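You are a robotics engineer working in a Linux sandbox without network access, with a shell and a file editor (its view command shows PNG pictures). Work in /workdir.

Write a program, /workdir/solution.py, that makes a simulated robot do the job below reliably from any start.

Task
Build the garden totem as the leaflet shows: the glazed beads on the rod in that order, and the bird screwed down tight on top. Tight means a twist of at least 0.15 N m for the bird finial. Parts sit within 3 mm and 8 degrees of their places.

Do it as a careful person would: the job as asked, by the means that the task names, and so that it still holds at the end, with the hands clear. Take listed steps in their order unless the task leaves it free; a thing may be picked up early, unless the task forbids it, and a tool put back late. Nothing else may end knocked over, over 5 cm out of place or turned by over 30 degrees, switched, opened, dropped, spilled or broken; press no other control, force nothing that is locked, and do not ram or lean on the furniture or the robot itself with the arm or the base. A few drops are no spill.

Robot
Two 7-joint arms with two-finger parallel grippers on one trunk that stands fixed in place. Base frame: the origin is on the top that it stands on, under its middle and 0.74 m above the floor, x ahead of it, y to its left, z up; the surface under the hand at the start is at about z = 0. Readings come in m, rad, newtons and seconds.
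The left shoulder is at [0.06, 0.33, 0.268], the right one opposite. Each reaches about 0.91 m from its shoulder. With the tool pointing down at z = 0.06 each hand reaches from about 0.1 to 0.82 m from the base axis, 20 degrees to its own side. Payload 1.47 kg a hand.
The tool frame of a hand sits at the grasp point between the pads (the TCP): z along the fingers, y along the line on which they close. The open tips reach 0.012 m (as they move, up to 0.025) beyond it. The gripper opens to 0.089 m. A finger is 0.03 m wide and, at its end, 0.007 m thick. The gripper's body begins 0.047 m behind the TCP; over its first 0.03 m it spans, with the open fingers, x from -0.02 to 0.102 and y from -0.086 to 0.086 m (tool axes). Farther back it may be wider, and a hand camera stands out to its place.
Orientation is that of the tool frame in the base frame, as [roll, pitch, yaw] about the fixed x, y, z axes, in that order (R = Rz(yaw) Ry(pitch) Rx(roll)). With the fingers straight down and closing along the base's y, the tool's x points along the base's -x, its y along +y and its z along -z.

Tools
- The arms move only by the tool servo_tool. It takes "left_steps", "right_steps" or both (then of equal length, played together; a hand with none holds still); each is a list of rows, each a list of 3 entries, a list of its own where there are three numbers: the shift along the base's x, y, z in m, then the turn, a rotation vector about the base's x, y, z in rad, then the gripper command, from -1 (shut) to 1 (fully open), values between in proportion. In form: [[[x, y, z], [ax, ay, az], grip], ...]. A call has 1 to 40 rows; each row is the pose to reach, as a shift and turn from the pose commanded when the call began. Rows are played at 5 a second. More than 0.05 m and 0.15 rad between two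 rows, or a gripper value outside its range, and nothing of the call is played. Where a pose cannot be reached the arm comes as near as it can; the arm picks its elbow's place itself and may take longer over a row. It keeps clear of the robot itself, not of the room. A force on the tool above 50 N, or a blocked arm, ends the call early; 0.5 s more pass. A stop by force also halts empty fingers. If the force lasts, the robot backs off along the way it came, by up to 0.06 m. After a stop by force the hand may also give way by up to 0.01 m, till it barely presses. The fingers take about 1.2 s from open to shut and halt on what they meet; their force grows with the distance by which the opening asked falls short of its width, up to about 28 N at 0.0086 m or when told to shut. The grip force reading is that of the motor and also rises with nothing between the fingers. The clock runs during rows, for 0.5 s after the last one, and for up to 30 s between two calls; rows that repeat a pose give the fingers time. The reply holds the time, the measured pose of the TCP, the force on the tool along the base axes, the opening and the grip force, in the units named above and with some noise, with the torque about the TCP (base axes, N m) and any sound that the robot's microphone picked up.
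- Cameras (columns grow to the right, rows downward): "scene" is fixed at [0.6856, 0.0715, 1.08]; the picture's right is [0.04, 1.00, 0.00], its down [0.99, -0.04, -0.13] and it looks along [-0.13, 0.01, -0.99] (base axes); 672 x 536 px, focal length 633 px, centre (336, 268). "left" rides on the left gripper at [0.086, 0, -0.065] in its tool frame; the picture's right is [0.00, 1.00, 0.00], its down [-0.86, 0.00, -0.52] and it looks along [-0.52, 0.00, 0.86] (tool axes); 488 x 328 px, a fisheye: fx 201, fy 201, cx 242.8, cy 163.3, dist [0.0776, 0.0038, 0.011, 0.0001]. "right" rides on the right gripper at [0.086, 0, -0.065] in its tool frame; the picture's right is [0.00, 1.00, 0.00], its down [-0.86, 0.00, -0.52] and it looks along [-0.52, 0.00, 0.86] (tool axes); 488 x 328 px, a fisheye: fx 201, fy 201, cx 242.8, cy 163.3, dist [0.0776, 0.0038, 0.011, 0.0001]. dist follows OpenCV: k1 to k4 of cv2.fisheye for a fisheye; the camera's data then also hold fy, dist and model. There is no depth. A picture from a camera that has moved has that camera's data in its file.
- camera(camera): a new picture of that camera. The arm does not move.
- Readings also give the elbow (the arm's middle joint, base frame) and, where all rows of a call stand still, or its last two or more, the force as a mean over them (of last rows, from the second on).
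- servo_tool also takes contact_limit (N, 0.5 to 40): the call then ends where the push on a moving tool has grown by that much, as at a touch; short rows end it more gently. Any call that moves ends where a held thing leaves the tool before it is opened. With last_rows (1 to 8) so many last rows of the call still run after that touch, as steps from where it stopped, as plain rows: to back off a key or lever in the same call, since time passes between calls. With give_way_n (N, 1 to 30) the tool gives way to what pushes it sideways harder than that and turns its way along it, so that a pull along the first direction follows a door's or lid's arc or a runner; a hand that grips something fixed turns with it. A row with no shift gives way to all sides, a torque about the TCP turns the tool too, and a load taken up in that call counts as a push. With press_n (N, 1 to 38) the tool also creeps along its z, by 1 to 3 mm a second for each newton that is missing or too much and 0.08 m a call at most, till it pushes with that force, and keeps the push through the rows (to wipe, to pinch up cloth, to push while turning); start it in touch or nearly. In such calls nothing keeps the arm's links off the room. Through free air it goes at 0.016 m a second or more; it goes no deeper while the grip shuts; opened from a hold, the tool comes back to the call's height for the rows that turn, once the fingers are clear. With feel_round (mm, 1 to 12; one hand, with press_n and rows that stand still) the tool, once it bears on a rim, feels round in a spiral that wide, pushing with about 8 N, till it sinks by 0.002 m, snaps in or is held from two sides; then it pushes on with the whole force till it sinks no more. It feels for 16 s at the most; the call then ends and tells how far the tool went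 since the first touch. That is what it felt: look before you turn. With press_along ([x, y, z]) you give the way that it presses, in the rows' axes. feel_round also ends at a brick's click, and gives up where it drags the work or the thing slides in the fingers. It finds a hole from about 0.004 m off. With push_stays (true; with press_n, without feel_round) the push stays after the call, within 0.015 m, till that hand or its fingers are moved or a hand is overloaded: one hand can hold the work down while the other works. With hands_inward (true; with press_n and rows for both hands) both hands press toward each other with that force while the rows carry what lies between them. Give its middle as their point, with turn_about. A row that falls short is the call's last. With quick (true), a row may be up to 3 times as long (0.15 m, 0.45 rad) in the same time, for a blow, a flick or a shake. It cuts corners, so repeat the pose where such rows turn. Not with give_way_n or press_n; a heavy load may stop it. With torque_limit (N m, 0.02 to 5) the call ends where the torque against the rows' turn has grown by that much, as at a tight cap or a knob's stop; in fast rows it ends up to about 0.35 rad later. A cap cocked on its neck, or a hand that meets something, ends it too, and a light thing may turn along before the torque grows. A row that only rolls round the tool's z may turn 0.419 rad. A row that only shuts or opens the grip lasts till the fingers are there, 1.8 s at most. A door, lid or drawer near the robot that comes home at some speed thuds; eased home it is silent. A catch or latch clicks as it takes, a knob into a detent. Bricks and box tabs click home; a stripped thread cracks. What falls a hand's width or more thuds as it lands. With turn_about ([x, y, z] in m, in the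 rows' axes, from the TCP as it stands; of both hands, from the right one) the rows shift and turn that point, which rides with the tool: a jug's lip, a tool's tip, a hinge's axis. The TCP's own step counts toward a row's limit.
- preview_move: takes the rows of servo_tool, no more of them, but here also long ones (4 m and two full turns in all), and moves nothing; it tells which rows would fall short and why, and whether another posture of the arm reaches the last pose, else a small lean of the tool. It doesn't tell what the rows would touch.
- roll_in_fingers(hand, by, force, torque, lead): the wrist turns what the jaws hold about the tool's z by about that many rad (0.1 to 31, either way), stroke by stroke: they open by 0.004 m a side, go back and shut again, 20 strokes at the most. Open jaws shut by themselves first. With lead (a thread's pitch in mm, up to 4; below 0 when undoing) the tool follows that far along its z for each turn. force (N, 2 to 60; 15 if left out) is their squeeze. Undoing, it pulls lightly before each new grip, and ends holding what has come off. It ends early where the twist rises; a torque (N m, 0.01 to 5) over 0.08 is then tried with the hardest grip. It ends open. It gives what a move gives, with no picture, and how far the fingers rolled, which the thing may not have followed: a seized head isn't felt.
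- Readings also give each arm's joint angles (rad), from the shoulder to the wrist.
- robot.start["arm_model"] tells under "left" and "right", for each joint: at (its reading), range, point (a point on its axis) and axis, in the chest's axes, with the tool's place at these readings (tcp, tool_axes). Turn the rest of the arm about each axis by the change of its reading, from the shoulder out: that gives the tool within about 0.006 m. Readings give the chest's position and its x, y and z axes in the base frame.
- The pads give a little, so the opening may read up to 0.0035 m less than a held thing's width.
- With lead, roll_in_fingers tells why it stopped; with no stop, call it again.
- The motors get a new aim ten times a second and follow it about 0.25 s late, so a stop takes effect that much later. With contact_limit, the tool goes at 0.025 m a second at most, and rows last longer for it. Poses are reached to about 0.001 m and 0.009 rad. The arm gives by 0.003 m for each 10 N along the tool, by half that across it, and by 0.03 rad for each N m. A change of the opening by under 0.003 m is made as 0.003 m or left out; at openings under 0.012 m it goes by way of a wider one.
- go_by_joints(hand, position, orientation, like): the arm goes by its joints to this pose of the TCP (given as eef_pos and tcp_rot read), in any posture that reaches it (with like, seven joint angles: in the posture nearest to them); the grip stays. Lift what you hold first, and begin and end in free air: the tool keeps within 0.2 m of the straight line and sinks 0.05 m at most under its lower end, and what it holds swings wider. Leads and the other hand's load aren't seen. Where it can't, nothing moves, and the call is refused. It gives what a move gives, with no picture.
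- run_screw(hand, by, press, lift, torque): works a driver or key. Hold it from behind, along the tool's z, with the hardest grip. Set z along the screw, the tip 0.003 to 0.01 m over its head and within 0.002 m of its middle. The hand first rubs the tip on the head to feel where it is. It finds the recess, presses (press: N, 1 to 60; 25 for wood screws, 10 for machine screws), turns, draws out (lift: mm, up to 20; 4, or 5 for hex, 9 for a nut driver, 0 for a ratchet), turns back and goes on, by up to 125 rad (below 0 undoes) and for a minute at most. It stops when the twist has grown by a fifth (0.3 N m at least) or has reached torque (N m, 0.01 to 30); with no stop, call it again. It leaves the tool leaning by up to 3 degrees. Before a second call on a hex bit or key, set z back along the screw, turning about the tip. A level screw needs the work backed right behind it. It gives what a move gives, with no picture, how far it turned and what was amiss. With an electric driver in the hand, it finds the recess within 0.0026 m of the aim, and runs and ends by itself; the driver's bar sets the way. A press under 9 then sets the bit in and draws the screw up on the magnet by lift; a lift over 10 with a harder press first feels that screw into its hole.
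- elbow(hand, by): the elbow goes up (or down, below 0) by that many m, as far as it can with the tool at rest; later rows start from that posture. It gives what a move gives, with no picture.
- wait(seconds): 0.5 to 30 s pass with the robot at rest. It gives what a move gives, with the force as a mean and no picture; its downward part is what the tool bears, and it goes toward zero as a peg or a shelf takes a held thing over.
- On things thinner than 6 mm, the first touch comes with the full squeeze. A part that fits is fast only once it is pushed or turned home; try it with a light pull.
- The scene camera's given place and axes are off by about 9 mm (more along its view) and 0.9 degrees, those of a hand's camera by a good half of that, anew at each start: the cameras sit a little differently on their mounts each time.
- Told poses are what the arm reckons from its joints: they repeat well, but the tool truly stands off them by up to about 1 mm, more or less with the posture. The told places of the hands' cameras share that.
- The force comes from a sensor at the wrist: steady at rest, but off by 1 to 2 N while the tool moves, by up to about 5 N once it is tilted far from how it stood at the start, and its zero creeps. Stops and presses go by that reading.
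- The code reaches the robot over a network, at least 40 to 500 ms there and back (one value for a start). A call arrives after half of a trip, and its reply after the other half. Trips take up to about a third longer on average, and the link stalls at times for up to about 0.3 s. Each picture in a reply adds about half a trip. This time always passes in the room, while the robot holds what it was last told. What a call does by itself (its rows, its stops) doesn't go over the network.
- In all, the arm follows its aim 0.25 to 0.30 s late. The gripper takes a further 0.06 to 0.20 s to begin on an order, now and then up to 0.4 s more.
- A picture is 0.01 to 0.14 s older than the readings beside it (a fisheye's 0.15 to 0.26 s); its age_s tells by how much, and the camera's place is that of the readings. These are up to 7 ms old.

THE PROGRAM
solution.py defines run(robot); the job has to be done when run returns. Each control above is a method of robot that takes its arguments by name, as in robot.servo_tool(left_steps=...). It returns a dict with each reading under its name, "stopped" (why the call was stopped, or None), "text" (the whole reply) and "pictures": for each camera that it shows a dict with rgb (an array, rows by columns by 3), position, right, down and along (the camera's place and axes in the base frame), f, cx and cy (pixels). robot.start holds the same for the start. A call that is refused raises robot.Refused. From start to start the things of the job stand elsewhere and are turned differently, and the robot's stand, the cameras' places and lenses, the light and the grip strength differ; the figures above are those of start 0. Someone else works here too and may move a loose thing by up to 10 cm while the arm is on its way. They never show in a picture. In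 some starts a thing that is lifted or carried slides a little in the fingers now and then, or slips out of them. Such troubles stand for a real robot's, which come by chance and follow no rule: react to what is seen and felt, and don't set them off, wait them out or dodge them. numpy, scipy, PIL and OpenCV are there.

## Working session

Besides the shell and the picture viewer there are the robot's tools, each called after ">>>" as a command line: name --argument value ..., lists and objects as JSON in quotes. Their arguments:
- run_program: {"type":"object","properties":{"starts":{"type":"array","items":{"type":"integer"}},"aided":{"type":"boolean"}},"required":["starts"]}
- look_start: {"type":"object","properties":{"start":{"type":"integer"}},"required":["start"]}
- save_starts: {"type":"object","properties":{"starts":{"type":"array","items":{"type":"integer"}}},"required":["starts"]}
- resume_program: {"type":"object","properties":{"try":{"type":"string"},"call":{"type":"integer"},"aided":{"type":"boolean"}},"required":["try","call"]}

Start 0 reads:
t: 0.0
left_eef_pos: [0.4381, 0.3174, 0.3131]
left_tcp_rot: [-3.141, 0.0, 3.141]
left_contact_force: [0.0, 0.0, 0.0]
left_ft_torque: [0.0, 0.0, 0.0]
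left_finger_gap: 0.0888
left_grip_force: 0.0
left_joint angles: [1.384, -0.777, -0.951, 2.096, -0.607, 1.566, -2.538]
left_elbow: [0.0679, 0.519, 0.498]
right_eef_pos: [0.4339, -0.3299, 0.3128]
right_tcp_rot: [-3.141, 0.0, 3.142]
right_contact_force: [0.0, 0.0, 0.0]
right_ft_torque: [0.0, 0.0, 0.0]
right_finger_gap: 0.0888
right_grip_force: 0.1
right_joint angles: [1.354, -0.803, -0.941, 2.108, -0.621, 1.58, -2.553]
right_elbow: [0.061, -0.524, 0.4938]
chest position: [0.0001, 0.0001, 0.268]
chest axes: [[1.0, 0.0, 0.0], [0.0, 1.0, 0.0], [0.0, 0.0, 1.0]]
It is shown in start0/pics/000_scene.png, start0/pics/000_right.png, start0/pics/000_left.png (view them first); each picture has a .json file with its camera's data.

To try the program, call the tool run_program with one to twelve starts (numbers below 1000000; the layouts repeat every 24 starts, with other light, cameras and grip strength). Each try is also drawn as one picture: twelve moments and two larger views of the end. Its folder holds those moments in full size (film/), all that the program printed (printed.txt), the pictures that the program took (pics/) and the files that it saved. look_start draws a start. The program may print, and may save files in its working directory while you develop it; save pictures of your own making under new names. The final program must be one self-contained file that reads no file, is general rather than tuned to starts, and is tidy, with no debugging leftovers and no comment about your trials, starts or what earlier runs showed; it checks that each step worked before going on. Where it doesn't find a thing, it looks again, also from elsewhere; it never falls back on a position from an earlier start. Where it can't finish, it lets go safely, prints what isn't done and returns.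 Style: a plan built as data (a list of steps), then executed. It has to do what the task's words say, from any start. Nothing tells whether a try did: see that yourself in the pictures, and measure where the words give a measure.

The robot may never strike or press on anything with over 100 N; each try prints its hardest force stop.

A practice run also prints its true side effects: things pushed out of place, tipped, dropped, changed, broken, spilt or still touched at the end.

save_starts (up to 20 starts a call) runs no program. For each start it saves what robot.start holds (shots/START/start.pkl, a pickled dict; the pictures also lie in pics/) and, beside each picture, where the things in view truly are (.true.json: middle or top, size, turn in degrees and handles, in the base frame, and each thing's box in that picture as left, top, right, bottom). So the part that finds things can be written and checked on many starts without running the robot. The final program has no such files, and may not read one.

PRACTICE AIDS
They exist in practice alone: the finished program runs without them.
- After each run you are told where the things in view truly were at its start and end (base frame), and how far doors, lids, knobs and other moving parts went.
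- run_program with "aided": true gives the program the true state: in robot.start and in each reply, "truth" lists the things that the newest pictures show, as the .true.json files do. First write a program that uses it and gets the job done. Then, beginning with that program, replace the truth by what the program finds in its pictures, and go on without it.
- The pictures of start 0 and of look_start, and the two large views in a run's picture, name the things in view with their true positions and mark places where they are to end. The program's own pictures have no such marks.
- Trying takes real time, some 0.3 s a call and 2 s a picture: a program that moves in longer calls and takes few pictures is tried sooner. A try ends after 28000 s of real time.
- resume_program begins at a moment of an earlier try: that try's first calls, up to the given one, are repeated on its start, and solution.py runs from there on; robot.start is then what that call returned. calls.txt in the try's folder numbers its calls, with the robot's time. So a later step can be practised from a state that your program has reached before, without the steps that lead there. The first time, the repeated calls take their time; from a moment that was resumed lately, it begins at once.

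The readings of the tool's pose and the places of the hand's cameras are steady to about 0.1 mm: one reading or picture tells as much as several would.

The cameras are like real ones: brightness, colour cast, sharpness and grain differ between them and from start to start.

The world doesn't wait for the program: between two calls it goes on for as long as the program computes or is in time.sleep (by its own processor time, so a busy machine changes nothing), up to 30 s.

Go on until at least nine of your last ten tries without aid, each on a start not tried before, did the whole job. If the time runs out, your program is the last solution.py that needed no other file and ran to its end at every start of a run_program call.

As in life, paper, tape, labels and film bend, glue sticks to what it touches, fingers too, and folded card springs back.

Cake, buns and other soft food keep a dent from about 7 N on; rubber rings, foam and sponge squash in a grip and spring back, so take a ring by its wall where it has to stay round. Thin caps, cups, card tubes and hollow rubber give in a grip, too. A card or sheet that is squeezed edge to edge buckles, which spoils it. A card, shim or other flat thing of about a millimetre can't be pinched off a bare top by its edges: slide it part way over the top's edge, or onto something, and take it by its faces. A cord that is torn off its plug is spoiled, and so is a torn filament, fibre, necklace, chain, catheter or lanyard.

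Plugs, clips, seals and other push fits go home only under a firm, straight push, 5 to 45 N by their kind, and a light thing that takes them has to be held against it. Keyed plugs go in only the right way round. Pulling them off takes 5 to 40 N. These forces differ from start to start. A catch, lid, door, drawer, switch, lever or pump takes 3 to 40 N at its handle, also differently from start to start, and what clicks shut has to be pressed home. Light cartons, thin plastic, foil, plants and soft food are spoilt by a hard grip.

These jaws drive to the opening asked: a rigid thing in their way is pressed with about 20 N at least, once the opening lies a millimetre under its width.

```bash
cd /workdir; ls -laR . | head -50; cat start0/pics/*.json; nproc; free -g; python3 -V
```

```text
.:
total 16
drwxr-xr-x  4 agent agent 4096 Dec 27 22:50 .
drwxr-xr-x 22 root  root  4096 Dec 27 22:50 ..
drwxr-xr-x  2 agent agent 4096 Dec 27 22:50 pics
drwxr-xr-x  3 agent agent 4096 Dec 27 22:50 start0

./pics:
total 8
drwxr-xr-x 2 agent agent 4096 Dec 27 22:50 .
drwxr-xr-x 4 agent agent 4096 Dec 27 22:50 ..

./start0:
total 12
drwxr-xr-x 3 agent agent 4096 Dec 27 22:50 .
drwxr-xr-x 4 agent agent 4096 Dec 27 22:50 ..
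drwxr-xr-x 2 agent agent 4096 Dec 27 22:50 pics

./start0/pics:
total 852
drwxr-xr-x 2 agent agent   4096 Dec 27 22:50 .
drwxr-xr-x 3 agent agent   4096 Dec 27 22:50 ..
-rw-r--r-- 1 agent agent    266 Jan  1  1970 000_left.json
-rw-r--r-- 1 agent agent 227921 Jan  1  1970 000_left.png
-rw-r--r-- 1 agent agent    267 Jan  1  1970 000_right.json
-rw-r--r-- 1 agent agent 200051 Jan  1  1970 000_right.png
-rw-r--r-- 1 agent agent    195 Jan  1  1970 000_scene.json
-rw-r--r-- 1 agent agent 418979 Jan  1  1970 000_scene.png
{"position": [0.3512, 0.3169, 0.3777], "right": [-0.0, 1.0, 0.0014], "down": [0.8565, -0.0007, 0.5161], "along": [0.5161, 0.0012, -0.8565], "f": 201.0, "cx": 242.8, "cy": 163.3, "fy": 201.0, "dist": [0.0776, 0.0038, 0.011, 0.0001], "model": "fisheye", "age_s": 0.19}{"position": [0.3474, -0.33, 0.377], "right": [0.0012, 1.0, 0.0009], "down": [0.8562, -0.0014, 0.5168], "along": [0.5168, 0.0001, -0.8562], "f": 201.0, "cx": 242.8, "cy": 163.3, "fy": 201.0, "dist": [0.0776, 0.0038, 0.011, 0.0001], "model": "fisheye", "age_s": 0.238}{"position": [0.6856, 0.0715, 1.08], "right": [0.0418, 0.9991, 0.0], "down": [0.9905, -0.0415, -0.1312], "along": [-0.1311, 0.0055, -0.9914], "f": 632.8, "cx": 336.0, "cy": 268.0, "age_s": 0.086}2
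               total        used        free      shared  buff/cache   available
Mem:               3           0           3           0           0           3
Swap:              0           0           0
Python 3.13.15
```

View /workdir/start0/pics/000_scene.png

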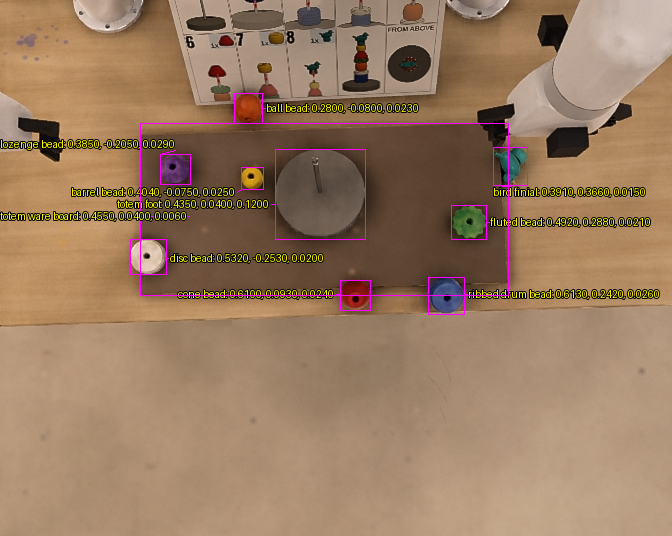

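View /workdir/start0/pics/000_right.png

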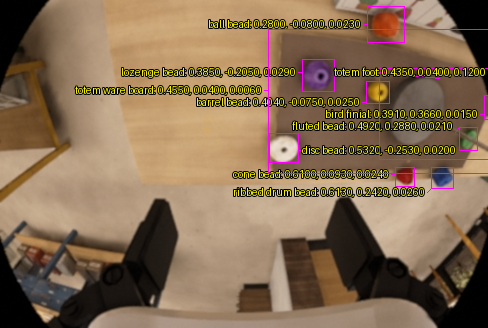

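View /workdir/start0/pics/000_left.png

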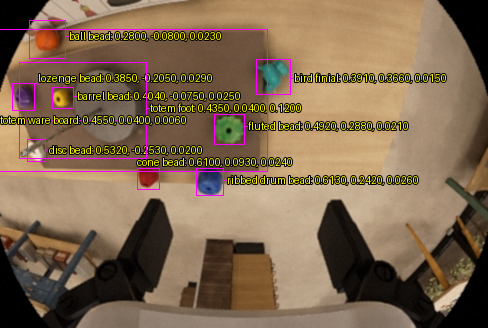

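>>> save_starts --starts '[0,1,2,3,4,5,6,7,8,9,10,11,12,13,14,15,16,17,18,19]'

```text
shots/0: start.pkl, pics/000_scene.true.json, pics/000_right.true.json, pics/000_left.true.json
shots/1: start.pkl, pics/000_scene.true.json, pics/000_right.true.json, pics/000_left.true.json
start 2: the simulator could not run this start; take another
shots/3: start.pkl, pics/000_scene.true.json, pics/000_right.true.json, pics/000_left.true.json
shots/4: start.pkl, pics/000_scene.true.json, pics/000_right.true.json, pics/000_left.true.json
shots/5: start.pkl, pics/000_scene.true.json, pics/000_right.true.json, pics/000_left.true.json
shots/6: start.pkl, pics/000_scene.true.json, pics/000_right.true.json, pics/000_left.true.json
shots/7: start.pkl, pics/000_scene.true.json, pics/000_right.true.json, pics/000_left.true.json
shots/8: start.pkl, pics/000_scene.true.json, pics/000_right.true.json, pics/000_left.true.json
shots/9: start.pkl, pics/000_scene.true.json, pics/000_right.true.json, pics/000_left.true.json
shots/10: start.pkl, pics/000_scene.true.json, pics/000_right.true.json, pics/000_left.true.json
shots/11: start.pkl, pics/000_scene.true.json, pics/000_right.true.json, pics/000_left.true.json
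shots/12: start.pkl, pics/000_scene.true.json, pics/000_right.true.json, pics/000_left.true.json
shots/13: start.pkl, pics/000_scene.true.json, pics/000_right.true.json, pics/000_left.true.json
shots/14: start.pkl, pics/000_scene.true.json, pics/000_right.true.json, pics/000_left.true.json
shots/15: start.pkl, pics/000_scene.true.json, pics/000_right.true.json, pics/000_left.true.json
shots/16: start.pkl, pics/000_scene.true.json, pics/000_right.true.json, pics/000_left.true.json
shots/17: start.pkl, pics/000_scene.true.json, pics/000_right.true.json, pics/000_left.true.json
shots/18: start.pkl, pics/000_scene.true.json, pics/000_right.true.json, pics/000_left.true.json
shots/19: start.pkl, pics/000_scene.true.json, pics/000_right.true.json, pics/000_left.true.json
```

>>> save_starts --starts '[20,21,22,23,24,25,26,27,28,29,30,31,32,33,34,35,36,37,38,39]'

```text
shots/20: start.pkl, pics/000_scene.true.json, pics/000_right.true.json, pics/000_left.true.json
shots/21: start.pkl, pics/000_scene.true.json, pics/000_right.true.json, pics/000_left.true.json
shots/22: start.pkl, pics/000_scene.true.json, pics/000_right.true.json, pics/000_left.true.json
shots/23: start.pkl, pics/000_scene.true.json, pics/000_right.true.json, pics/000_left.true.json
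shots/24: start.pkl, pics/000_scene.true.json, pics/000_right.true.json, pics/000_left.true.json
shots/25: start.pkl, pics/000_scene.true.json, pics/000_right.true.json, pics/000_left.true.json
shots/26: start.pkl, pics/000_scene.true.json, pics/000_right.true.json, pics/000_left.true.json
shots/27: start.pkl, pics/000_scene.true.json, pics/000_right.true.json, pics/000_left.true.json
shots/28: start.pkl, pics/000_scene.true.json, pics/000_right.true.json, pics/000_left.true.json
shots/29: start.pkl, pics/000_scene.true.json, pics/000_right.true.json, pics/000_left.true.json
shots/30: start.pkl, pics/000_scene.true.json, pics/000_right.true.json, pics/000_left.true.json
shots/31: start.pkl, pics/000_scene.true.json, pics/000_right.true.json, pics/000_left.true.json
shots/32: start.pkl, pics/000_scene.true.json, pics/000_right.true.json, pics/000_left.true.json
shots/33: start.pkl, pics/000_scene.true.json, pics/000_right.true.json, pics/000_left.true.json
shots/34: start.pkl, pics/000_scene.true.json, pics/000_right.true.json, pics/000_left.true.json
shots/35: start.pkl, pics/000_scene.true.json, pics/000_right.true.json, pics/000_left.true.json
shots/36: start.pkl, pics/000_scene.true.json, pics/000_right.true.json, pics/000_left.true.json
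shots/37: start.pkl, pics/000_scene.true.json, pics/000_right.true.json, pics/000_left.true.json
shots/38: start.pkl, pics/000_scene.true.json, pics/000_right.true.json, pics/000_left.true.json
shots/39: start.pkl, pics/000_scene.true.json, pics/000_right.true.json, pics/000_left.true.json
```

>>> look_start --start 1

```text
t: 0.0
left_eef_pos: [0.384, 0.2586, 0.2992]
left_tcp_rot: [3.142, 0.0, -3.142]
left_contact_force: [0.0, 0.0, 0.0]
left_ft_torque: [0.0, 0.0, 0.0]
left_finger_gap: 0.0888
left_grip_force: 0.0
left_joint angles: [1.04, -0.653, -0.62, 2.292, -0.365, 1.419, -2.559]
left_elbow: [0.0139, 0.4699, 0.5272]
right_eef_pos: [0.4414, -0.1401, 0.2872]
right_tcp_rot: [3.141, 0.0, 3.14]
right_contact_force: [0.0, 0.0, 0.0]
right_ft_torque: [0.0, 0.0, 0.0]
right_finger_gap: 0.0888
right_grip_force: 0.1
right_joint angles: [1.152, -0.222, -0.628, 2.058, -0.136, 1.267, -2.564]
right_elbow: [0.0789, -0.3639, 0.5631]
chest position: [0.0001, -0.0, 0.268]
chest axes: [[1.0, -0.0002, 0.0], [0.0002, 1.0, 0.0], [0.0, 0.0, 1.0]]
pictures: runs/003_start1/pics/000_scene.png, runs/003_start1/pics/000_right.png, runs/003_start1/pics/000_left.png
```

```bash
cd /workdir; ls shots/0 shots/0/pics; cat shots/0/pics/000_scene.true.json; echo; python3 -c "
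import pickle
d=pickle.load(open('shots/0/start.pkl','rb'))
for k,v in d.items():
    if k=='pictures':
        for c,p in v.items():
            print(c,{kk:(vv if kk!='rgb' else vv.shape) for kk,vv in p.items()})
    else: print(k,repr(v))
"; pip list 2>/dev/null
```

```text
shots/0:
pics
start.pkl

shots/0/pics:
000_left.json
000_left.png
000_left.true.json
000_right.json
000_right.png
000_right.true.json
000_scene.json
000_scene.png
000_scene.true.json
{"time_s": 0.0, "things": [{"name": "ribbed drum bead", "centre": [0.613, 0.242, 0.026], "size": [0.056, 0.054, 0.038], "yaw": -73.0, "tilt": 19, "foot_top_z": [-0.003, 0.055], "box": [428, 277, 464, 314]}, {"name": "disc bead", "centre": [0.532, -0.253, 0.02], "size": [0.06, 0.057, 0.016], "yaw": -142.0, "tilt": 0, "foot_top_z": [0.012, 0.028], "box": [130, 239, 166, 274]}, {"name": "ball bead", "centre": [0.28, -0.08, 0.023], "size": [0.049, 0.047, 0.04], "yaw": -84.0, "tilt": 97, "foot_top_z": [-0.012, 0.059], "box": [234, 93, 262, 123]}, {"name": "fluted bead", "centre": [0.492, 0.288, 0.021], "size": [0.055, 0.053, 0.018], "yaw": 75.0, "tilt": 0, "foot_top_z": [0.012, 0.03], "box": [451, 205, 486, 239]}, {"name": "cone bead", "centre": [0.61, 0.093, 0.024], "size": [0.051, 0.049, 0.033], "yaw": -113.0, "tilt": 21, "foot_top_z": [-0.003, 0.051], "box": [340, 280, 370, 310]}, {"name": "barrel bead", "centre": [0.404, -0.075, 0.025], "size": [0.037, 0.035, 0.026], "yaw": 92.0, "tilt": 0, "foot_top_z": [0.012, 0.038], "box": [241, 167, 263, 189]}, {"name": "bird finial", "centre": [0.391, 0.366, 0.015], "size": [0.067, 0.029, 0.054], "yaw": 44.0, "tilt": 91, "foot_top_z": [-0.01, 0.04], "box": [493, 147, 527, 185]}, {"name": "lozenge bead", "centre": [0.385, -0.205, 0.029], "size": [0.051, 0.049, 0.034], "yaw": 90.0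, "tilt": 0, "foot_top_z": [0.012, 0.046], "box": [160, 154, 190, 184]}, {"name": "totem foot", "centre": [0.435, 0.04, 0.12], "size": [0.15, 0.15, 0.216], "yaw": 90.0, "tilt": 0, "foot_top_z": [0.012, 0.228], "box": [275, 149, 365, 239]}, {"name": "totem ware board", "centre": [0.455, 0.04, 0.006], "size": [0.62, 0.28, 0.012], "yaw": 90.0, "tilt": 0, "foot_top_z": [0.0, 0.012], "box": [140, 123, 508, 295]}]}
stopped None
text 't: 0.0\nleft_eef_pos: [0.4381, 0.3174, 0.3131]\nleft_tcp_rot: [-3.141, 0.0, 3.141]\nleft_contact_force: [0.0, 0.0, 0.0]\nleft_ft_torque: [0.0, 0.0, 0.0]\nleft_finger_gap: 0.0888\nleft_grip_force: 0.0\nleft_joint angles: [1.384, -0.777, -0.951, 2.096, -0.607, 1.566, -2.538]\nleft_elbow: [0.0679, 0.519, 0.498]\nright_eef_pos: [0.4339, -0.3299, 0.3128]\nright_tcp_rot: [-3.141, 0.0, 3.142]\nright_contact_force: [0.0, 0.0, 0.0]\nright_ft_torque: [0.0, 0.0, 0.0]\nright_finger_gap: 0.0888\nright_grip_force: 0.1\nright_joint angles: [1.354, -0.803, -0.941, 2.108, -0.621, 1.58, -2.553]\nright_elbow: [0.061, -0.524, 0.4938]\nchest position: [0.0001, 0.0001, 0.268]\nchest axes: [[1.0, 0.0, 0.0], [0.0, 1.0, 0.0], [0.0, 0.0, 1.0]]'
t 0.0
left_eef_pos [0.4381, 0.3174, 0.3131]
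left_tcp_rot [-3.141, 0.0, 3.141]
left_contact_force [0.0, 0.0, 0.0]
left_ft_torque [0.0, 0.0, 0.0]
left_finger_gap 0.0888
left_grip_force 0.0
left_joint angles [1.384, -0.777, -0.951, 2.096, -0.607, 1.566, -2.538]
left_elbow [0.0679, 0.519, 0.498]
right_eef_pos [0.4339, -0.3299, 0.3128]
right_tcp_rot [-3.141, 0.0, 3.142]
right_contact_force [0.0, 0.0, 0.0]
right_ft_torque [0.0, 0.0, 0.0]
right_finger_gap 0.0888
right_grip_force 0.1
right_joint angles [1.354, -0.803, -0.941, 2.108, -0.621, 1.58, -2.553]
right_elbow [0.061, -0.524, 0.4938]
chest position [0.0001, 0.0001, 0.268]
chest axes [[1.0, 0.0, 0.0], [0.0, 1.0, 0.0], [0.0, 0.0, 1.0]]
scene {'position': array([0.6856, 0.0715, 1.08  ]), 'right': array([0.0418, 0.9991, 0.    ]), 'down': array([ 0.9905, -0.0415, -0.1312]), 'along': array([-0.1311,  0.0055, -0.9914]), 'f': 632.8, 'cx': 336.0, 'cy': 268.0, 'age_s': 0.086, 'rgb': (536, 672, 3)}
right {'position': array([ 0.3474, -0.33  ,  0.377 ]), 'right': array([1.2e-03, 1.0e+00, 9.0e-04]), 'down': array([ 0.8562, -0.0014,  0.5168]), 'along': array([ 5.168e-01,  1.000e-04, -8.562e-01]), 'f': 201.0, 'cx': 242.8, 'cy': 163.3, 'fy': 201.0, 'dist': array([0.0776, 0.0038, 0.011 , 0.0001]), 'model': 'fisheye', 'age_s': 0.238, 'rgb': (328, 488, 3)}
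left {'position': array([0.3512, 0.3169, 0.3777]), 'right': array([-0.    ,  1.    ,  0.0014]), 'down': array([ 8.565e-01, -7.000e-04,  5.161e-01]), 'along': array([ 0.5161,  0.0012, -0.8565]), 'f': 201.0, 'cx': 242.8, 'cy': 163.3, 'fy': 201.0, 'dist': array([0.0776, 0.0038, 0.011 , 0.0001]), 'model': 'fisheye', 'age_s': 0.19, 'rgb': (328, 488, 3)}
arm_model {'left': {'at': [1.38474, -0.77754, -0.95173, 2.09701, -0.6079, 1.56539, -2.53753], 'range': [[-3.05433, 3.05433], [-2.02458, 2.05949], [-3.05433, 3.05433], [-0.05236, 3.15905], [-3.05433, 3.05433], [-1.65806, 3.10669], [-3.05433, 3.05433]], 'point': [[0.06, 0.33, 0.0], [0.06, 0.33, 0.0], [0.022, 0.532, 0.2088], [0.068, 0.5186, 0.2302], [0.3755, 0.3605, 0.2918], [0.3755, 0.3605, 0.2918], [0.438, 0.3174, 0.1947]], 'axis': [[0.0, 0.0, -1.0], [0.9828, 0.1849, 0.0], [0.1297, -0.6894, -0.7126], [0.4629, 0.6777, -0.5714], [-0.8234, 0.5674, 0.006], [0.5674, 0.8234, -0.0003], [0.0006, -0.0001, 1.0]], 'slides': [False, False, False, False, False, False, False], 'tcp': [0.4379, 0.3174, 0.0449], 'tool_axes': [[-1.0, -0.0006, 0.0006], [-0.0006, 1.0, 0.0001], [-0.0006, 0.0001, -1.0]]}, 'right': {'at': [1.3549, -0.80268, -0.94143, 2.10801, -0.62064, 1.579, -2.55411], 'range': [[-3.05433, 3.05433], [-2.02458, 2.05949], [-3.05433, 3.05433], [-0.05236, 3.15905], [-3.05433, 3.05433], [-1.65806, 3.10669], [-3.05433, 3.05433]], 'point': [[0.06, -0.33, 0.0], [0.06, -0.33, 0.0], [0.0149, -0.5358, 0.2036], [0.0609, -0.5239, 0.2258], [0.3706, -0.372, 0.2917], [0.3706, -0.372, 0.2917], [0.4339, -0.3299, 0.1947]], 'axis': [[0.0, 0.0, 1.0], [-0.9768, 0.2141, 0.0], [-0.154, -0.7025, 0.6948], [-0.4546, 0.6747, 0.5814], [0.8325, 0.554, 0.0081], [-0.554, 0.8325, -0.0002], [0.0001, -0.0002, -1.0]], 'slides': [False, False, False, False, False, False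, False], 'tcp': [0.4339, -0.33, 0.0449], 'tool_axes': [[-1.0, 0.0004, -0.0001], [0.0004, 1.0, -0.0002], [0.0001, -0.0002, -1.0]]}}
```

View /workdir/runs/003_start1/pics/000_scene.png

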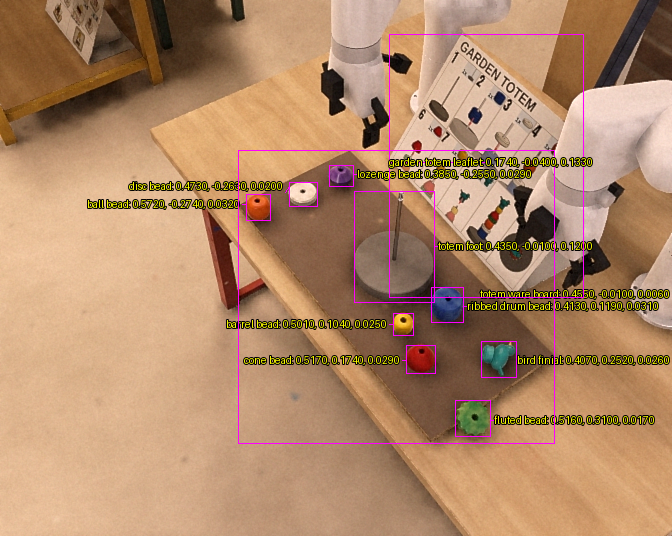

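```bash
cd /workdir; mkdir -p dev view; cat > dev/sheet.py <<'E'
import pickle,sys,cv2,numpy as np,os
ss=[s for s in range(24) if os.path.exists(f'shots/{s}/start.pkl')]
ss=[s if os.path.exists(f'shots/{s}/start.pkl') else s+24 for s in range(24)]
for k in range(0,24,6):
    ims=[]
    for s in ss[k:k+6]:
        d=pickle.load(open(f'shots/{s}/start.pkl','rb'))
        im=d['pictures']['scene']['rgb'][:,:,::-1].copy()
        im=cv2.resize(im,(672,536))
        cv2.putText(im,str(s),(10,30),0,1,(0,0,255),2)
        ims.append(im)
    cv2.imwrite(f'view/sheet{k//6}.png',np.vstack([np.hstack(ims[:3]),np.hstack(ims[3:])]))
E
python3 dev/sheet.py
python3 - <<'E'
import json,os,pickle
for s in range(40):
    if not os.path.exists(f'/workdir/shots/{s}/start.pkl'): continue
    T={}
    for c in ['scene','left','right']:
        for t in json.load(open(f'/workdir/shots/{s}/pics/000_{c}.true.json'))['things']: T[t['name']]=t
    d=pickle.load(open(f'/workdir/shots/{s}/start.pkl','rb'))
    p=d['pictures']['scene']
    if s<24 or s==26:
      print('==',s,p['position'],p['along'],p['f'],p['rgb'].shape,d['pictures']['left']['f'],d['pictures']['left']['rgb'].shape,d['chest position'])
      for n in sorted(T):
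        t=T[n]; print('   ',n[:14].ljust(14),t['centre'],t['size'],t['yaw'],t['tilt'])
E
```

```text
== 0 [0.6856 0.0715 1.08  ] [-0.1311  0.0055 -0.9914] 632.8 (536, 672, 3) 201.0 (328, 488, 3) [0.0001, 0.0001, 0.268]
    ball bead      [0.28, -0.08, 0.023] [0.049, 0.047, 0.04] -84.0 97
    barrel bead    [0.404, -0.075, 0.025] [0.037, 0.035, 0.026] 92.0 0
    bird finial    [0.391, 0.366, 0.015] [0.067, 0.029, 0.054] 44.0 91
    cone bead      [0.61, 0.093, 0.024] [0.051, 0.049, 0.033] -113.0 21
    disc bead      [0.532, -0.253, 0.02] [0.06, 0.057, 0.016] -142.0 0
    fluted bead    [0.492, 0.288, 0.021] [0.055, 0.053, 0.018] 75.0 0
    lozenge bead   [0.385, -0.205, 0.029] [0.051, 0.049, 0.034] 90.0 0
    ribbed drum be [0.613, 0.242, 0.026] [0.056, 0.054, 0.038] -73.0 19
    totem foot     [0.435, 0.04, 0.12] [0.15, 0.15, 0.216] 90.0 0
    totem ware boa [0.455, 0.04, 0.006] [0.62, 0.28, 0.012] 90.0 0
== 1 [1.0118 0.6174 1.1472] [-0.3416 -0.4972 -0.7975] 736.3 (536, 672, 3) 201.0 (328, 488, 3) [0.0001, -0.0, 0.268]
    ball bead      [0.572, -0.274, 0.032] [0.049, 0.047, 0.04] 88.0 0
    barrel bead    [0.501, 0.104, 0.025] [0.037, 0.035, 0.026] -41.0 0
    bird finial    [0.407, 0.252, 0.026] [0.067, 0.029, 0.054] -137.0 96
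    cone bead      [0.517, 0.174, 0.029] [0.051, 0.049, 0.033] -89.0 0
    disc bead      [0.473, -0.263, 0.02] [0.06, 0.057, 0.016] -179.0 0
    fluted bead    [0.516, 0.31, 0.017] [0.055, 0.053, 0.018] -151.0 23
    garden totem l [0.174, -0.04, 0.133] [0.42, 0.193, 0.265] 86.0 0
    lozenge bead   [0.385, -0.255, 0.029] [0.051, 0.049, 0.034] 90.0 0
    ribbed drum be [0.413, 0.119, 0.031] [0.056, 0.054, 0.038] 1.0 0
    totem foot     [0.435, -0.01, 0.12] [0.15, 0.15, 0.216] 90.0 0
    totem ware boa [0.455, -0.01, 0.006] [0.62, 0.28, 0.012] 90.0 0
== 3 [0.6116 0.5426 0.9729] [-0.0527 -0.3075 -0.9501] 583.4 (536, 672, 3) 201.0 (328, 488, 3) [-0.0002, -0.0001, 0.2679]
    ball bead      [0.62, 0.07, 0.032] [0.049, 0.047, 0.04] -81.0 0
    barrel bead    [0.684, 0.223, 0.025] [0.037, 0.035, 0.026] -160.0 0
    bird finial    [0.319, 0.201, 0.026] [0.067, 0.029, 0.054] -130.0 96
    cone bead      [0.437, 0.146, 0.029] [0.051, 0.049, 0.033] 162.0 0
    disc bead      [0.842, 0.341, 0.02] [0.06, 0.057, 0.016] 107.0 0
    fluted bead    [0.574, 0.351, 0.019] [0.055, 0.053, 0.018] -117.0 29
    garden totem l [0.591, -0.125, 0.133] [0.42, 0.193, 0.265] -177.0 0
    ribbed drum be [0.426, 0.362, 0.026] [0.056, 0.054, 0.038] -92.0 19
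    totem foot     [0.56, 0.185, 0.12] [0.15, 0.15, 0.216] -180.0 0
    totem ware boa [0.56, 0.205, 0.006] [0.62, 0.28, 0.012] -180.0 0
== 4 [ 0.6866 -0.232   1.041 ] [-0.1961  0.2563 -0.9465] 549.7 (536, 672, 3) 201.0 (328, 488, 3) [0.0001, 0.0001, 0.268]
    ball bead      [0.62, -0.144, 0.02] [0.049, 0.047, 0.04] -62.0 0
    barrel bead    [0.477, -0.131, 0.025] [0.037, 0.035, 0.026] 144.0 0
    bird finial    [0.334, 0.276, 0.026] [0.067, 0.029, 0.054] -76.0 93
    cone bead      [0.414, 0.33, 0.017] [0.051, 0.049, 0.033] -139.0 0
    disc bead      [0.537, -0.328, 0.018] [0.06, 0.057, 0.016] -131.0 22
    fluted bead    [0.397, 0.149, 0.021] [0.055, 0.053, 0.018] 107.0 0
    garden totem l [0.168, -0.045, 0.133] [0.42, 0.193, 0.265] 89.0 0
    lozenge bead   [0.385, -0.255, 0.029] [0.051, 0.049, 0.034] 90.0 0
    ribbed drum be [0.574, 0.005, 0.031] [0.056, 0.054, 0.038] -110.0 0
    totem foot     [0.435, -0.01, 0.12] [0.15, 0.15, 0.216] 90.0 0
    totem ware boa [0.455, -0.01, 0.006] [0.62, 0.28, 0.012] 90.0 0
== 5 [ 0.9782 -0.0129  1.3126] [-0.351  -0.0717 -0.9336] 736.3 (536, 672, 3) 201.0 (328, 488, 3) [0.0001, -0.0002, 0.2682]
    ball bead      [0.499, -0.302, 0.032] [0.049, 0.047, 0.04] 2.0 0
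    barrel bead    [0.572, -0.403, 0.025] [0.037, 0.035, 0.026] -125.0 0
    bird finial    [0.349, 0.073, 0.026] [0.067, 0.029, 0.054] 47.0 96
    cone bead      [0.583, -0.125, 0.029] [0.051, 0.049, 0.033] -8.0 0
    disc bead      [0.584, -0.282, 0.02] [0.06, 0.057, 0.016] 110.0 0
    fluted bead    [0.473, 0.184, 0.021] [0.055, 0.053, 0.018] -21.0 0
    garden totem l [0.176, -0.009, 0.133] [0.42, 0.193, 0.265] 92.0 0
    lozenge bead   [0.385, -0.355, 0.029] [0.051, 0.049, 0.034] 90.0 0
    ribbed drum be [0.5, 0.068, 0.031] [0.056, 0.054, 0.038] 127.0 0
    totem foot     [0.435, -0.11, 0.12] [0.15, 0.15, 0.216] 90.0 0
    totem ware boa [0.455, -0.11, 0.006] [0.62, 0.28, 0.012] 90.0 0
== 6 [ 0.7042 -0.1297  1.0917] [-0.1782  0.1345 -0.9748] 679.4 (536, 672, 3) 201.0 (328, 488, 3) [-0.0, -0.0001, 0.268]
    ball bead      [0.472, -0.162, 0.032] [0.049, 0.047, 0.04] 139.0 0
    barrel bead    [0.565, -0.378, 0.013] [0.037, 0.035, 0.026] -5.0 180
    bird finial    [0.285, 0.263, 0.014] [0.067, 0.029, 0.054] 18.0 94
    cone bead      [0.56, -0.09, 0.029] [0.051, 0.049, 0.033] 93.0 0
    disc bead      [0.594, -0.239, 0.02] [0.06, 0.057, 0.016] 162.0 0
    fluted bead    [0.589, 0.068, 0.021] [0.055, 0.053, 0.018] -81.0 0
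    garden totem l [0.173, -0.003, 0.133] [0.42, 0.193, 0.265] 87.0 0
    lozenge bead   [0.385, -0.255, 0.029] [0.051, 0.049, 0.034] 90.0 0
    ribbed drum be [0.501, 0.149, 0.031] [0.056, 0.054, 0.038] 128.0 0
    totem foot     [0.435, -0.01, 0.12] [0.15, 0.15, 0.216] 90.0 0
    totem ware boa [0.455, -0.01, 0.006] [0.62, 0.28, 0.012] 90.0 0
== 7 [ 0.8949 -0.1803  1.316 ] [-0.2877  0.2678 -0.9195] 736.3 (536, 672, 3) 201.0 (328, 488, 3) [0.0001, 0.0, 0.268]
    ball bead      [0.331, -0.029, 0.032] [0.049, 0.047, 0.04] 102.0 0
    barrel bead    [0.524, -0.25, 0.017] [0.037, 0.035, 0.026] 166.0 97
    bird finial    [0.394, 0.384, 0.026] [0.067, 0.029, 0.054] 174.0 94
    cone bead      [0.58, 0.385, 0.029] [0.051, 0.049, 0.033] -87.0 0
    disc bead      [0.585, -0.085, 0.02] [0.06, 0.057, 0.016] -114.0 0
    fluted bead    [0.55, 0.061, 0.021] [0.055, 0.053, 0.018] 92.0 0
    garden totem l [0.187, 0.012, 0.133] [0.42, 0.193, 0.265] 89.0 0
    lozenge bead   [0.385, -0.155, 0.029] [0.051, 0.049, 0.034] 90.0 0
    ribbed drum be [0.613, 0.266, 0.026] [0.056, 0.054, 0.038] -57.0 20
    totem foot     [0.435, 0.09, 0.12] [0.15, 0.15, 0.216] 90.0 0
    totem ware boa [0.455, 0.09, 0.006] [0.62, 0.28, 0.012] 90.0 0
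== 8 [ 0.4423 -0.4369  1.0047] [ 0.1035  0.1948 -0.9754] 640.9 (536, 672, 3) 201.0 (328, 488, 3) [0.0001, -0.0002, 0.2681]
    ball bead      [0.544, -0.317, 0.032] [0.049, 0.047, 0.04] 135.0 0
    barrel bead    [0.183, -0.309, 0.025] [0.037, 0.035, 0.026] 83.0 0
    bird finial    [0.761, -0.136, 0.02] [0.067, 0.029, 0.054] -32.0 78
    cone bead      [0.645, -0.14, 0.029] [0.051, 0.049, 0.033] -168.0 0
    disc bead      [0.324, -0.341, 0.02] [0.06, 0.057, 0.016] -168.0 0
    fluted bead    [0.688, -0.32, 0.021] [0.055, 0.053, 0.018] 135.0 0
    garden totem l [0.46, 0.124, 0.133] [0.42, 0.193, 0.265] -2.0 0
    lozenge bead   [0.195, -0.135, 0.029] [0.051, 0.049, 0.034] 0.0 0
    ribbed drum be [0.773, -0.218, 0.025] [0.056, 0.054, 0.038] -167.0 16
    totem foot     [0.44, -0.185, 0.12] [0.15, 0.15, 0.216] 0.0 0
    totem ware boa [0.44, -0.205, 0.006] [0.62, 0.28, 0.012] 0.0 0
== 9 [0.6685 0.5774 0.9946] [-0.1962 -0.3619 -0.9113] 678.9 (536, 672, 3) 201.0 (328, 488, 3) [-0.0, 0.0, 0.268]
    ball bead      [0.693, 0.213, 0.032] [0.049, 0.047, 0.04] -130.0 0
    barrel bead    [0.559, 0.341, 0.025] [0.037, 0.035, 0.026] 153.0 0
    bird finial    [0.402, 0.167, 0.026] [0.067, 0.029, 0.054] 35.0 94
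    cone bead      [0.458, 0.331, 0.029] [0.051, 0.049, 0.033] -165.0 0
    disc bead      [0.692, 0.358, 0.016] [0.06, 0.057, 0.016] 90.0 18
    fluted bead    [0.284, 0.249, 0.021] [0.055, 0.053, 0.018] 123.0 0
    garden totem l [0.597, -0.114, 0.133] [0.42, 0.193, 0.265] 177.0 0
    ribbed drum be [0.338, 0.343, 0.031] [0.056, 0.054, 0.038] 130.0 0
    totem foot     [0.56, 0.185, 0.12] [0.15, 0.15, 0.216] 180.0 0
    totem ware boa [0.56, 0.205, 0.006] [0.62, 0.28, 0.012] 180.0 0
== 10 [0.8124 0.0132 1.0784] [-0.2517 -0.0175 -0.9676] 670.6 (536, 672, 3) 201.0 (328, 488, 3) [0.0, 0.0, 0.2678]
    ball bead      [0.619, -0.031, 0.022] [0.049, 0.047, 0.04] 175.0 10
    barrel bead    [0.575, 0.239, 0.025] [0.037, 0.035, 0.026] -131.0 0
    bird finial    [0.3, 0.314, 0.016] [0.067, 0.029, 0.054] 77.0 89
    cone bead      [0.4, 0.25, 0.029] [0.051, 0.049, 0.033] 90.0 0
    disc bead      [0.465, -0.045, 0.02] [0.06, 0.057, 0.016] 164.0 0
    fluted bead    [0.47, 0.327, 0.021] [0.055, 0.053, 0.018] -142.0 0
    garden totem l [0.169, 0.025, 0.133] [0.42, 0.193, 0.265] 92.0 0
    lozenge bead   [0.385, -0.155, 0.029] [0.051, 0.049, 0.034] 90.0 0
    ribbed drum be [0.574, 0.129, 0.031] [0.056, 0.054, 0.038] 36.0 0
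    totem foot     [0.435, 0.09, 0.12] [0.15, 0.15, 0.216] 90.0 0
    totem ware boa [0.455, 0.09, 0.006] [0.62, 0.28, 0.012] 90.0 0
== 11 [0.7525 0.2774 1.0048] [-0.1127 -0.2142 -0.9703] 515.9 (536, 672, 3) 201.0 (328, 488, 3) [0.0001, -0.0001, 0.268]
    ball bead      [0.593, -0.154, 0.032] [0.049, 0.047, 0.04] 84.0 0
    barrel bead    [0.472, -0.113, 0.025] [0.037, 0.035, 0.026] -140.0 0
    bird finial    [0.581, 0.065, 0.026] [0.067, 0.029, 0.054] -31.0 93
    cone bead      [0.611, 0.181, 0.024] [0.051, 0.049, 0.033] 111.0 20
    disc bead      [0.494, -0.2, 0.02] [0.06, 0.057, 0.016] -175.0 0
    fluted bead    [0.484, 0.392, 0.021] [0.055, 0.053, 0.018] -108.0 0
    garden totem l [0.185, 0.015, 0.133] [0.42, 0.193, 0.265] 87.0 0
    lozenge bead   [0.385, -0.155, 0.029] [0.051, 0.049, 0.034] 90.0 0
    ribbed drum be [0.615, 0.367, 0.026] [0.056, 0.054, 0.038] -36.0 18
    totem foot     [0.435, 0.09, 0.12] [0.15, 0.15, 0.216] 90.0 0
    totem ware boa [0.455, 0.09, 0.006] [0.62, 0.28, 0.012] 90.0 0
== 12 [0.941  0.5511 0.7187] [-0.5494 -0.4023 -0.7323] 595.6 (536, 672, 3) 201.0 (328, 488, 3) [0.0001, 0.0002, 0.2681]
    ball bead      [0.584, 0.069, 0.032] [0.049, 0.047, 0.04] 13.0 0
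    barrel bead    [0.489, 0.303, 0.025] [0.037, 0.035, 0.026] 63.0 0
    bird finial    [0.22, 0.165, 0.014] [0.067, 0.029, 0.054] -81.0 109
    cone bead      [0.424, 0.223, 0.029] [0.051, 0.049, 0.033] 17.0 0
    disc bead      [0.714, 0.297, 0.02] [0.06, 0.057, 0.016] 93.0 0
    fluted bead    [0.415, 0.149, 0.021] [0.055, 0.053, 0.018] -88.0 0
    garden totem l [0.542, -0.122, 0.133] [0.42, 0.193, 0.265] -171.0 0
    ribbed drum be [0.693, 0.076, 0.031] [0.056, 0.054, 0.038] 67.0 0
    totem foot     [0.56, 0.185, 0.12] [0.15, 0.15, 0.216] 180.0 0
    totem ware boa [0.56, 0.205, 0.006] [0.62, 0.28, 0.012] 180.0 0
== 13 [0.4859 0.6138 1.3825] [-0.0328 -0.2616 -0.9646] 736.3 (536, 672, 3) 201.0 (328, 488, 3) [-0.0, -0.0001, 0.268]
    ball bead      [0.618, 0.295, 0.032] [0.049, 0.047, 0.04] -165.0 0
    barrel bead    [0.5, 0.037, 0.017] [0.037, 0.035, 0.026] 169.0 97
    bird finial    [0.397, 0.356, 0.021] [0.067, 0.029, 0.054] -40.0 75
    cone bead      [0.229, 0.15, 0.029] [0.051, 0.049, 0.033] 73.0 0
    disc bead      [0.78, 0.327, 0.017] [0.06, 0.057, 0.016] -56.0 21
    fluted bead    [0.525, 0.341, 0.021] [0.055, 0.053, 0.018] -141.0 0
    garden totem l [0.448, -0.123, 0.133] [0.42, 0.193, 0.265] 175.0 0
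    lozenge bead   [0.705, 0.135, 0.029] [0.051, 0.049, 0.034] -180.0 0
    ribbed drum be [0.113, 0.133, 0.019] [0.056, 0.054, 0.038] -38.0 0
    totem foot     [0.46, 0.185, 0.12] [0.15, 0.15, 0.216] -180.0 0
    totem ware boa [0.46, 0.205, 0.006] [0.62, 0.28, 0.012] -180.0 0
== 14 [ 0.4779 -0.5917  1.0017] [ 0.0044  0.3287 -0.9444] 599.8 (536, 672, 3) 201.0 (328, 488, 3) [0.0002, -0.0001, 0.2682]
    ball bead      [0.448, -0.322, 0.032] [0.049, 0.047, 0.04] -158.0 0
    barrel bead    [0.372, -0.327, 0.025] [0.037, 0.035, 0.026] -132.0 0
    bird finial    [0.767, -0.118, 0.017] [0.067, 0.029, 0.054] -75.0 83
    cone bead      [0.539, -0.363, 0.023] [0.051, 0.049, 0.033] 156.0 19
    disc bead      [0.17, -0.274, 0.02] [0.06, 0.057, 0.016] 173.0 0
    fluted bead    [0.701, -0.355, 0.017] [0.055, 0.053, 0.018] 78.0 23
    garden totem l [0.433, 0.126, 0.133] [0.42, 0.193, 0.265] -6.0 0
    lozenge bead   [0.195, -0.135, 0.029] [0.051, 0.049, 0.034] 0.0 0
    ribbed drum be [0.647, -0.091, 0.031] [0.056, 0.054, 0.038] 69.0 0
    totem foot     [0.44, -0.185, 0.12] [0.15, 0.15, 0.216] 0.0 0
    totem ware boa [0.44, -0.205, 0.006] [0.62, 0.28, 0.012] 0.0 0
== 15 [0.6187 0.5937 1.3229] [-0.0935 -0.2332 -0.9679] 728.2 (536, 672, 3) 201.0 (328, 488, 3) [-0.0001, -0.0, 0.2681]
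    ball bead      [0.739, 0.368, 0.02] [0.049, 0.047, 0.04] -72.0 0
    barrel bead    [0.819, 0.329, 0.025] [0.037, 0.035, 0.026] -72.0 0
    bird finial    [0.305, 0.184, 0.026] [0.067, 0.029, 0.054] 91.0 96
    cone bead      [0.528, 0.367, 0.023] [0.051, 0.049, 0.033] -21.0 17
    disc bead      [0.7, 0.197, 0.02] [0.06, 0.057, 0.016] -145.0 0
    fluted bead    [0.342, 0.314, 0.021] [0.055, 0.053, 0.018] -122.0 0
    garden totem l [0.594, -0.112, 0.133] [0.42, 0.193, 0.265] -169.0 0
    lozenge bead   [0.805, 0.135, 0.029] [0.051, 0.049, 0.034] 180.0 0
    ribbed drum be [0.7, 0.08, 0.031] [0.056, 0.054, 0.038] 133.0 0
    totem foot     [0.56, 0.185, 0.12] [0.15, 0.15, 0.216] 180.0 0
    totem ware boa [0.56, 0.205, 0.006] [0.62, 0.28, 0.012] 180.0 0
== 16 [0.7182 0.0999 0.9866] [-0.2019 -0.1365 -0.9699] 637.9 (536, 672, 3) 201.0 (328, 488, 3) [0.0, -0.0001, 0.2681]
    ball bead      [0.502, -0.167, 0.032] [0.049, 0.047, 0.04] 91.0 0
    barrel bead    [0.577, -0.376, 0.013] [0.037, 0.035, 0.026] 99.0 180
    bird finial    [0.456, 0.161, 0.026] [0.067, 0.029, 0.054] -3.0 96
    cone bead      [0.617, -0.082, 0.022] [0.051, 0.049, 0.033] 121.0 17
    disc bead      [0.361, -0.162, 0.02] [0.06, 0.057, 0.016] -144.0 0
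    fluted bead    [0.593, 0.238, 0.021] [0.055, 0.053, 0.018] -173.0 0
    garden totem l [0.193, 0.004, 0.133] [0.42, 0.193, 0.265] 88.0 0
    lozenge bead   [0.385, -0.255, 0.029] [0.051, 0.049, 0.034] 90.0 0
    ribbed drum be [0.58, 0.05, 0.031] [0.056, 0.054, 0.038] -10.0 0
    totem foot     [0.435, -0.01, 0.12] [0.15, 0.15, 0.216] 90.0 0
    totem ware boa [0.455, -0.01, 0.006] [0.62, 0.28, 0.012] 90.0 0
== 17 [ 0.7464 -0.0719  0.958 ] [-0.3067  0.1767 -0.9353] 607.3 (536, 672, 3) 201.0 (328, 488, 3) [-0.0, 0.0001, 0.2679]
    ball bead      [0.35, -0.173, 0.032] [0.049, 0.047, 0.04] -177.0 0
    barrel bead    [0.562, -0.094, 0.025] [0.037, 0.035, 0.026] 176.0 0
    bird finial    [0.464, 0.277, 0.026] [0.067, 0.029, 0.054] 71.0 96
    cone bead      [0.345, 0.291, 0.029] [0.051, 0.049, 0.033] -33.0 0
    disc bead      [0.586, -0.205, 0.02] [0.06, 0.057, 0.016] -135.0 0
    fluted bead    [0.613, -0.017, 0.016] [0.055, 0.053, 0.018] 153.0 18
    garden totem l [0.176, 0.032, 0.133] [0.42, 0.193, 0.265] 91.0 0
    lozenge bead   [0.385, -0.255, 0.029] [0.051, 0.049, 0.034] 90.0 0
    ribbed drum be [0.35, 0.146, 0.031] [0.056, 0.054, 0.038] -168.0 0
    totem foot     [0.435, -0.01, 0.12] [0.15, 0.15, 0.216] 90.0 0
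    totem ware boa [0.455, -0.01, 0.006] [0.62, 0.28, 0.012] 90.0 0
== 18 [ 0.7899 -0.0755  1.0922] [-0.308   0.1665 -0.9367] 725.6 (536, 672, 3) 201.0 (328, 488, 3) [0.0001, 0.0001, 0.2681]
    ball bead      [0.316, -0.076, 0.032] [0.049, 0.047, 0.04] 145.0 0
    barrel bead    [0.565, -0.075, 0.025] [0.037, 0.035, 0.026] -145.0 0
    bird finial    [0.292, 0.378, 0.015] [0.067, 0.029, 0.054] 153.0 93
    cone bead      [0.576, 0.118, 0.029] [0.051, 0.049, 0.033] 50.0 0
    disc bead      [0.545, -0.197, 0.02] [0.06, 0.057, 0.016] 10.0 0
    fluted bead    [0.591, 0.205, 0.021] [0.055, 0.053, 0.018] -45.0 0
    garden totem l [0.159, 0.038, 0.133] [0.42, 0.193, 0.265] 89.0 0
    lozenge bead   [0.385, -0.155, 0.029] [0.051, 0.049, 0.034] 90.0 0
    ribbed drum be [0.337, 0.246, 0.031] [0.056, 0.054, 0.038] -60.0 0
    totem foot     [0.435, 0.09, 0.12] [0.15, 0.15, 0.216] 90.0 0
    totem ware boa [0.455, 0.09, 0.006] [0.62, 0.28, 0.012] 90.0 0
== 19 [0.5894 0.5918 0.9627] [-0.1176 -0.339  -0.9334] 600.2 (536, 672, 3) 201.0 (328, 488, 3) [-0.0001, 0.0, 0.2679]
    ball bead      [0.683, 0.081, 0.032] [0.049, 0.047, 0.04] 116.0 0
    barrel bead    [0.756, 0.215, 0.025] [0.037, 0.035, 0.026] -49.0 0
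    bird finial    [0.322, 0.308, 0.026] [0.067, 0.029, 0.054] -15.0 96
    cone bead      [0.598, 0.337, 0.029] [0.051, 0.049, 0.033] -89.0 0
    disc bead      [0.826, 0.349, 0.019] [0.06, 0.057, 0.016] -126.0 26
    fluted bead    [0.294, 0.237, 0.021] [0.055, 0.053, 0.018] -74.0 0
    garden totem l [0.581, -0.111, 0.133] [0.42, 0.193, 0.265] -174.0 0
    ribbed drum be [0.444, 0.365, 0.026] [0.056, 0.054, 0.038] -96.0 18
    totem foot     [0.56, 0.185, 0.12] [0.15, 0.15, 0.216] -180.0 0
    totem ware boa [0.56, 0.205, 0.006] [0.62, 0.28, 0.012] -180.0 0
== 20 [0.5119 0.6197 1.0615] [-0.0074 -0.2761 -0.9611] 629.9 (536, 672, 3) 201.0 (328, 488, 3) [0.0, -0.0, 0.2679]
    ball bead      [0.675, 0.162, 0.032] [0.049, 0.047, 0.04] -95.0 0
    barrel bead    [0.648, 0.361, 0.025] [0.037, 0.035, 0.026] 77.0 0
    bird finial    [0.183, 0.13, 0.015] [0.067, 0.029, 0.054] 147.0 91
    cone bead      [0.462, 0.421, 0.022] [0.051, 0.049, 0.033] 178.0 16
    disc bead      [0.833, 0.293, 0.016] [0.06, 0.057, 0.016] -27.0 19
    fluted bead    [0.268, 0.379, 0.021] [0.055, 0.053, 0.018] -66.0 0
    garden totem l [0.449, -0.058, 0.133] [0.42, 0.193, 0.265] -179.0 0
    lozenge bead   [0.755, 0.185, 0.029] [0.051, 0.049, 0.034] -180.0 0
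    ribbed drum be [0.297, 0.184, 0.031] [0.056, 0.054, 0.038] 29.0 0
    totem foot     [0.51, 0.235, 0.12] [0.15, 0.15, 0.216] -180.0 0
    totem ware boa [0.51, 0.255, 0.006] [0.62, 0.28, 0.012] -180.0 0
== 21 [0.7359 0.1603 1.0358] [-0.1668 -0.0056 -0.986 ] 605.4 (536, 672, 3) 201.0 (328, 488, 3) [0.0001, -0.0, 0.2681]
    ball bead      [0.57, 0.051, 0.032] [0.049, 0.047, 0.04] 42.0 0
    barrel bead    [0.552, 0.13, 0.025] [0.037, 0.035, 0.026] 160.0 0
    bird finial    [0.621, 0.226, 0.015] [0.067, 0.029, 0.054] -29.0 93
    cone bead      [0.431, -0.034, 0.029] [0.051, 0.049, 0.033] 29.0 0
    disc bead      [0.334, -0.04, 0.02] [0.06, 0.057, 0.016] -8.0 0
    fluted bead    [0.426, 0.364, 0.021] [0.055, 0.053, 0.018] -114.0 0
    garden totem l [0.181, 0.033, 0.133] [0.42, 0.193, 0.265] 91.0 0
    lozenge bead   [0.385, -0.155, 0.029] [0.051, 0.049, 0.034] 90.0 0
    ribbed drum be [0.551, 0.322, 0.031] [0.056, 0.054, 0.038] -7.0 0
    totem foot     [0.435, 0.09, 0.12] [0.15, 0.15, 0.216] 90.0 0
    totem ware boa [0.455, 0.09, 0.006] [0.62, 0.28, 0.012] 90.0 0
== 22 [0.7444 0.1892 1.039 ] [-0.2524 -0.0336 -0.9671] 561.7 (536, 672, 3) 201.0 (328, 488, 3) [-0.0, -0.0001, 0.268]
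    ball bead      [0.594, 0.116, 0.032] [0.049, 0.047, 0.04] -109.0 0
    barrel bead    [0.613, 0.052, 0.013] [0.037, 0.035, 0.026] -118.0 0
    bird finial    [0.331, 0.379, 0.026] [0.067, 0.029, 0.054] -180.0 96
    cone bead      [0.543, 0.237, 0.029] [0.051, 0.049, 0.033] 9.0 0
    disc bead      [0.491, -0.174, 0.02] [0.06, 0.057, 0.016] -55.0 0
    fluted bead    [0.589, 0.344, 0.021] [0.055, 0.053, 0.018] -130.0 0
    garden totem l [0.167, 0.011, 0.133] [0.42, 0.193, 0.265] 88.0 0
    lozenge bead   [0.385, -0.155, 0.029] [0.051, 0.049, 0.034] 90.0 0
    ribbed drum be [0.336, 0.241, 0.031] [0.056, 0.054, 0.038] 54.0 0
    totem foot     [0.435, 0.09, 0.12] [0.15, 0.15, 0.216] 90.0 0
    totem ware boa [0.455, 0.09, 0.006] [0.62, 0.28, 0.012] 90.0 0
== 23 [ 0.8676 -0.1261  1.0489] [-0.3347  0.2108 -0.9184] 690.6 (536, 672, 3) 201.0 (328, 488, 3) [-0.0001, -0.0001, 0.2681]
    ball bead      [0.322, -0.154, 0.032] [0.049, 0.047, 0.04] -63.0 0
    barrel bead    [0.287, -0.05, 0.017] [0.037, 0.035, 0.026] -77.0 97
    bird finial    [0.624, 0.222, 0.014] [0.067, 0.029, 0.054] 65.0 110
    cone bead      [0.607, -0.014, 0.025] [0.051, 0.049, 0.033] 145.0 25
    disc bead      [0.534, -0.338, 0.015] [0.06, 0.057, 0.016] 17.0 16
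    fluted bead    [0.298, 0.248, 0.016] [0.055, 0.053, 0.018] -24.0 19
    garden totem l [0.168, -0.023, 0.133] [0.42, 0.193, 0.265] 92.0 0
    lozenge bead   [0.385, -0.255, 0.029] [0.051, 0.049, 0.034] 90.0 0
    ribbed drum be [0.523, 0.234, 0.031] [0.056, 0.054, 0.038] 94.0 0
    totem foot     [0.435, -0.01, 0.12] [0.15, 0.15, 0.216] 90.0 0
    totem ware boa [0.455, -0.01, 0.006] [0.62, 0.28, 0.012] 90.0 0
== 26 [0.6802 0.4848 1.0278] [-0.1922 -0.258  -0.9468] 626.7 (536, 672, 3) 201.0 (328, 488, 3) [-0.0001, 0.0001, 0.2679]
    ball bead      [0.719, 0.247, 0.032] [0.049, 0.047, 0.04] 160.0 0
    barrel bead    [0.895, 0.284, 0.013] [0.037, 0.035, 0.026] -115.0 0
    bird finial    [0.212, 0.172, 0.014] [0.067, 0.029, 0.054] 12.0 94
    cone bead      [0.572, 0.316, 0.029] [0.051, 0.049, 0.033] 148.0 0
    disc bead      [0.67, 0.359, 0.016] [0.06, 0.057, 0.016] 79.0 18
    fluted bead    [0.372, 0.22, 0.021] [0.055, 0.053, 0.018] -106.0 0
    garden totem l [0.567, -0.101, 0.133] [0.42, 0.193, 0.265] -171.0 0
    ribbed drum be [0.485, 0.332, 0.031] [0.056, 0.054, 0.038] 82.0 0
    totem foot     [0.56, 0.185, 0.12] [0.15, 0.15, 0.216] 180.0 0
    totem ware boa [0.56, 0.205, 0.006] [0.62, 0.28, 0.012] 180.0 0
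```

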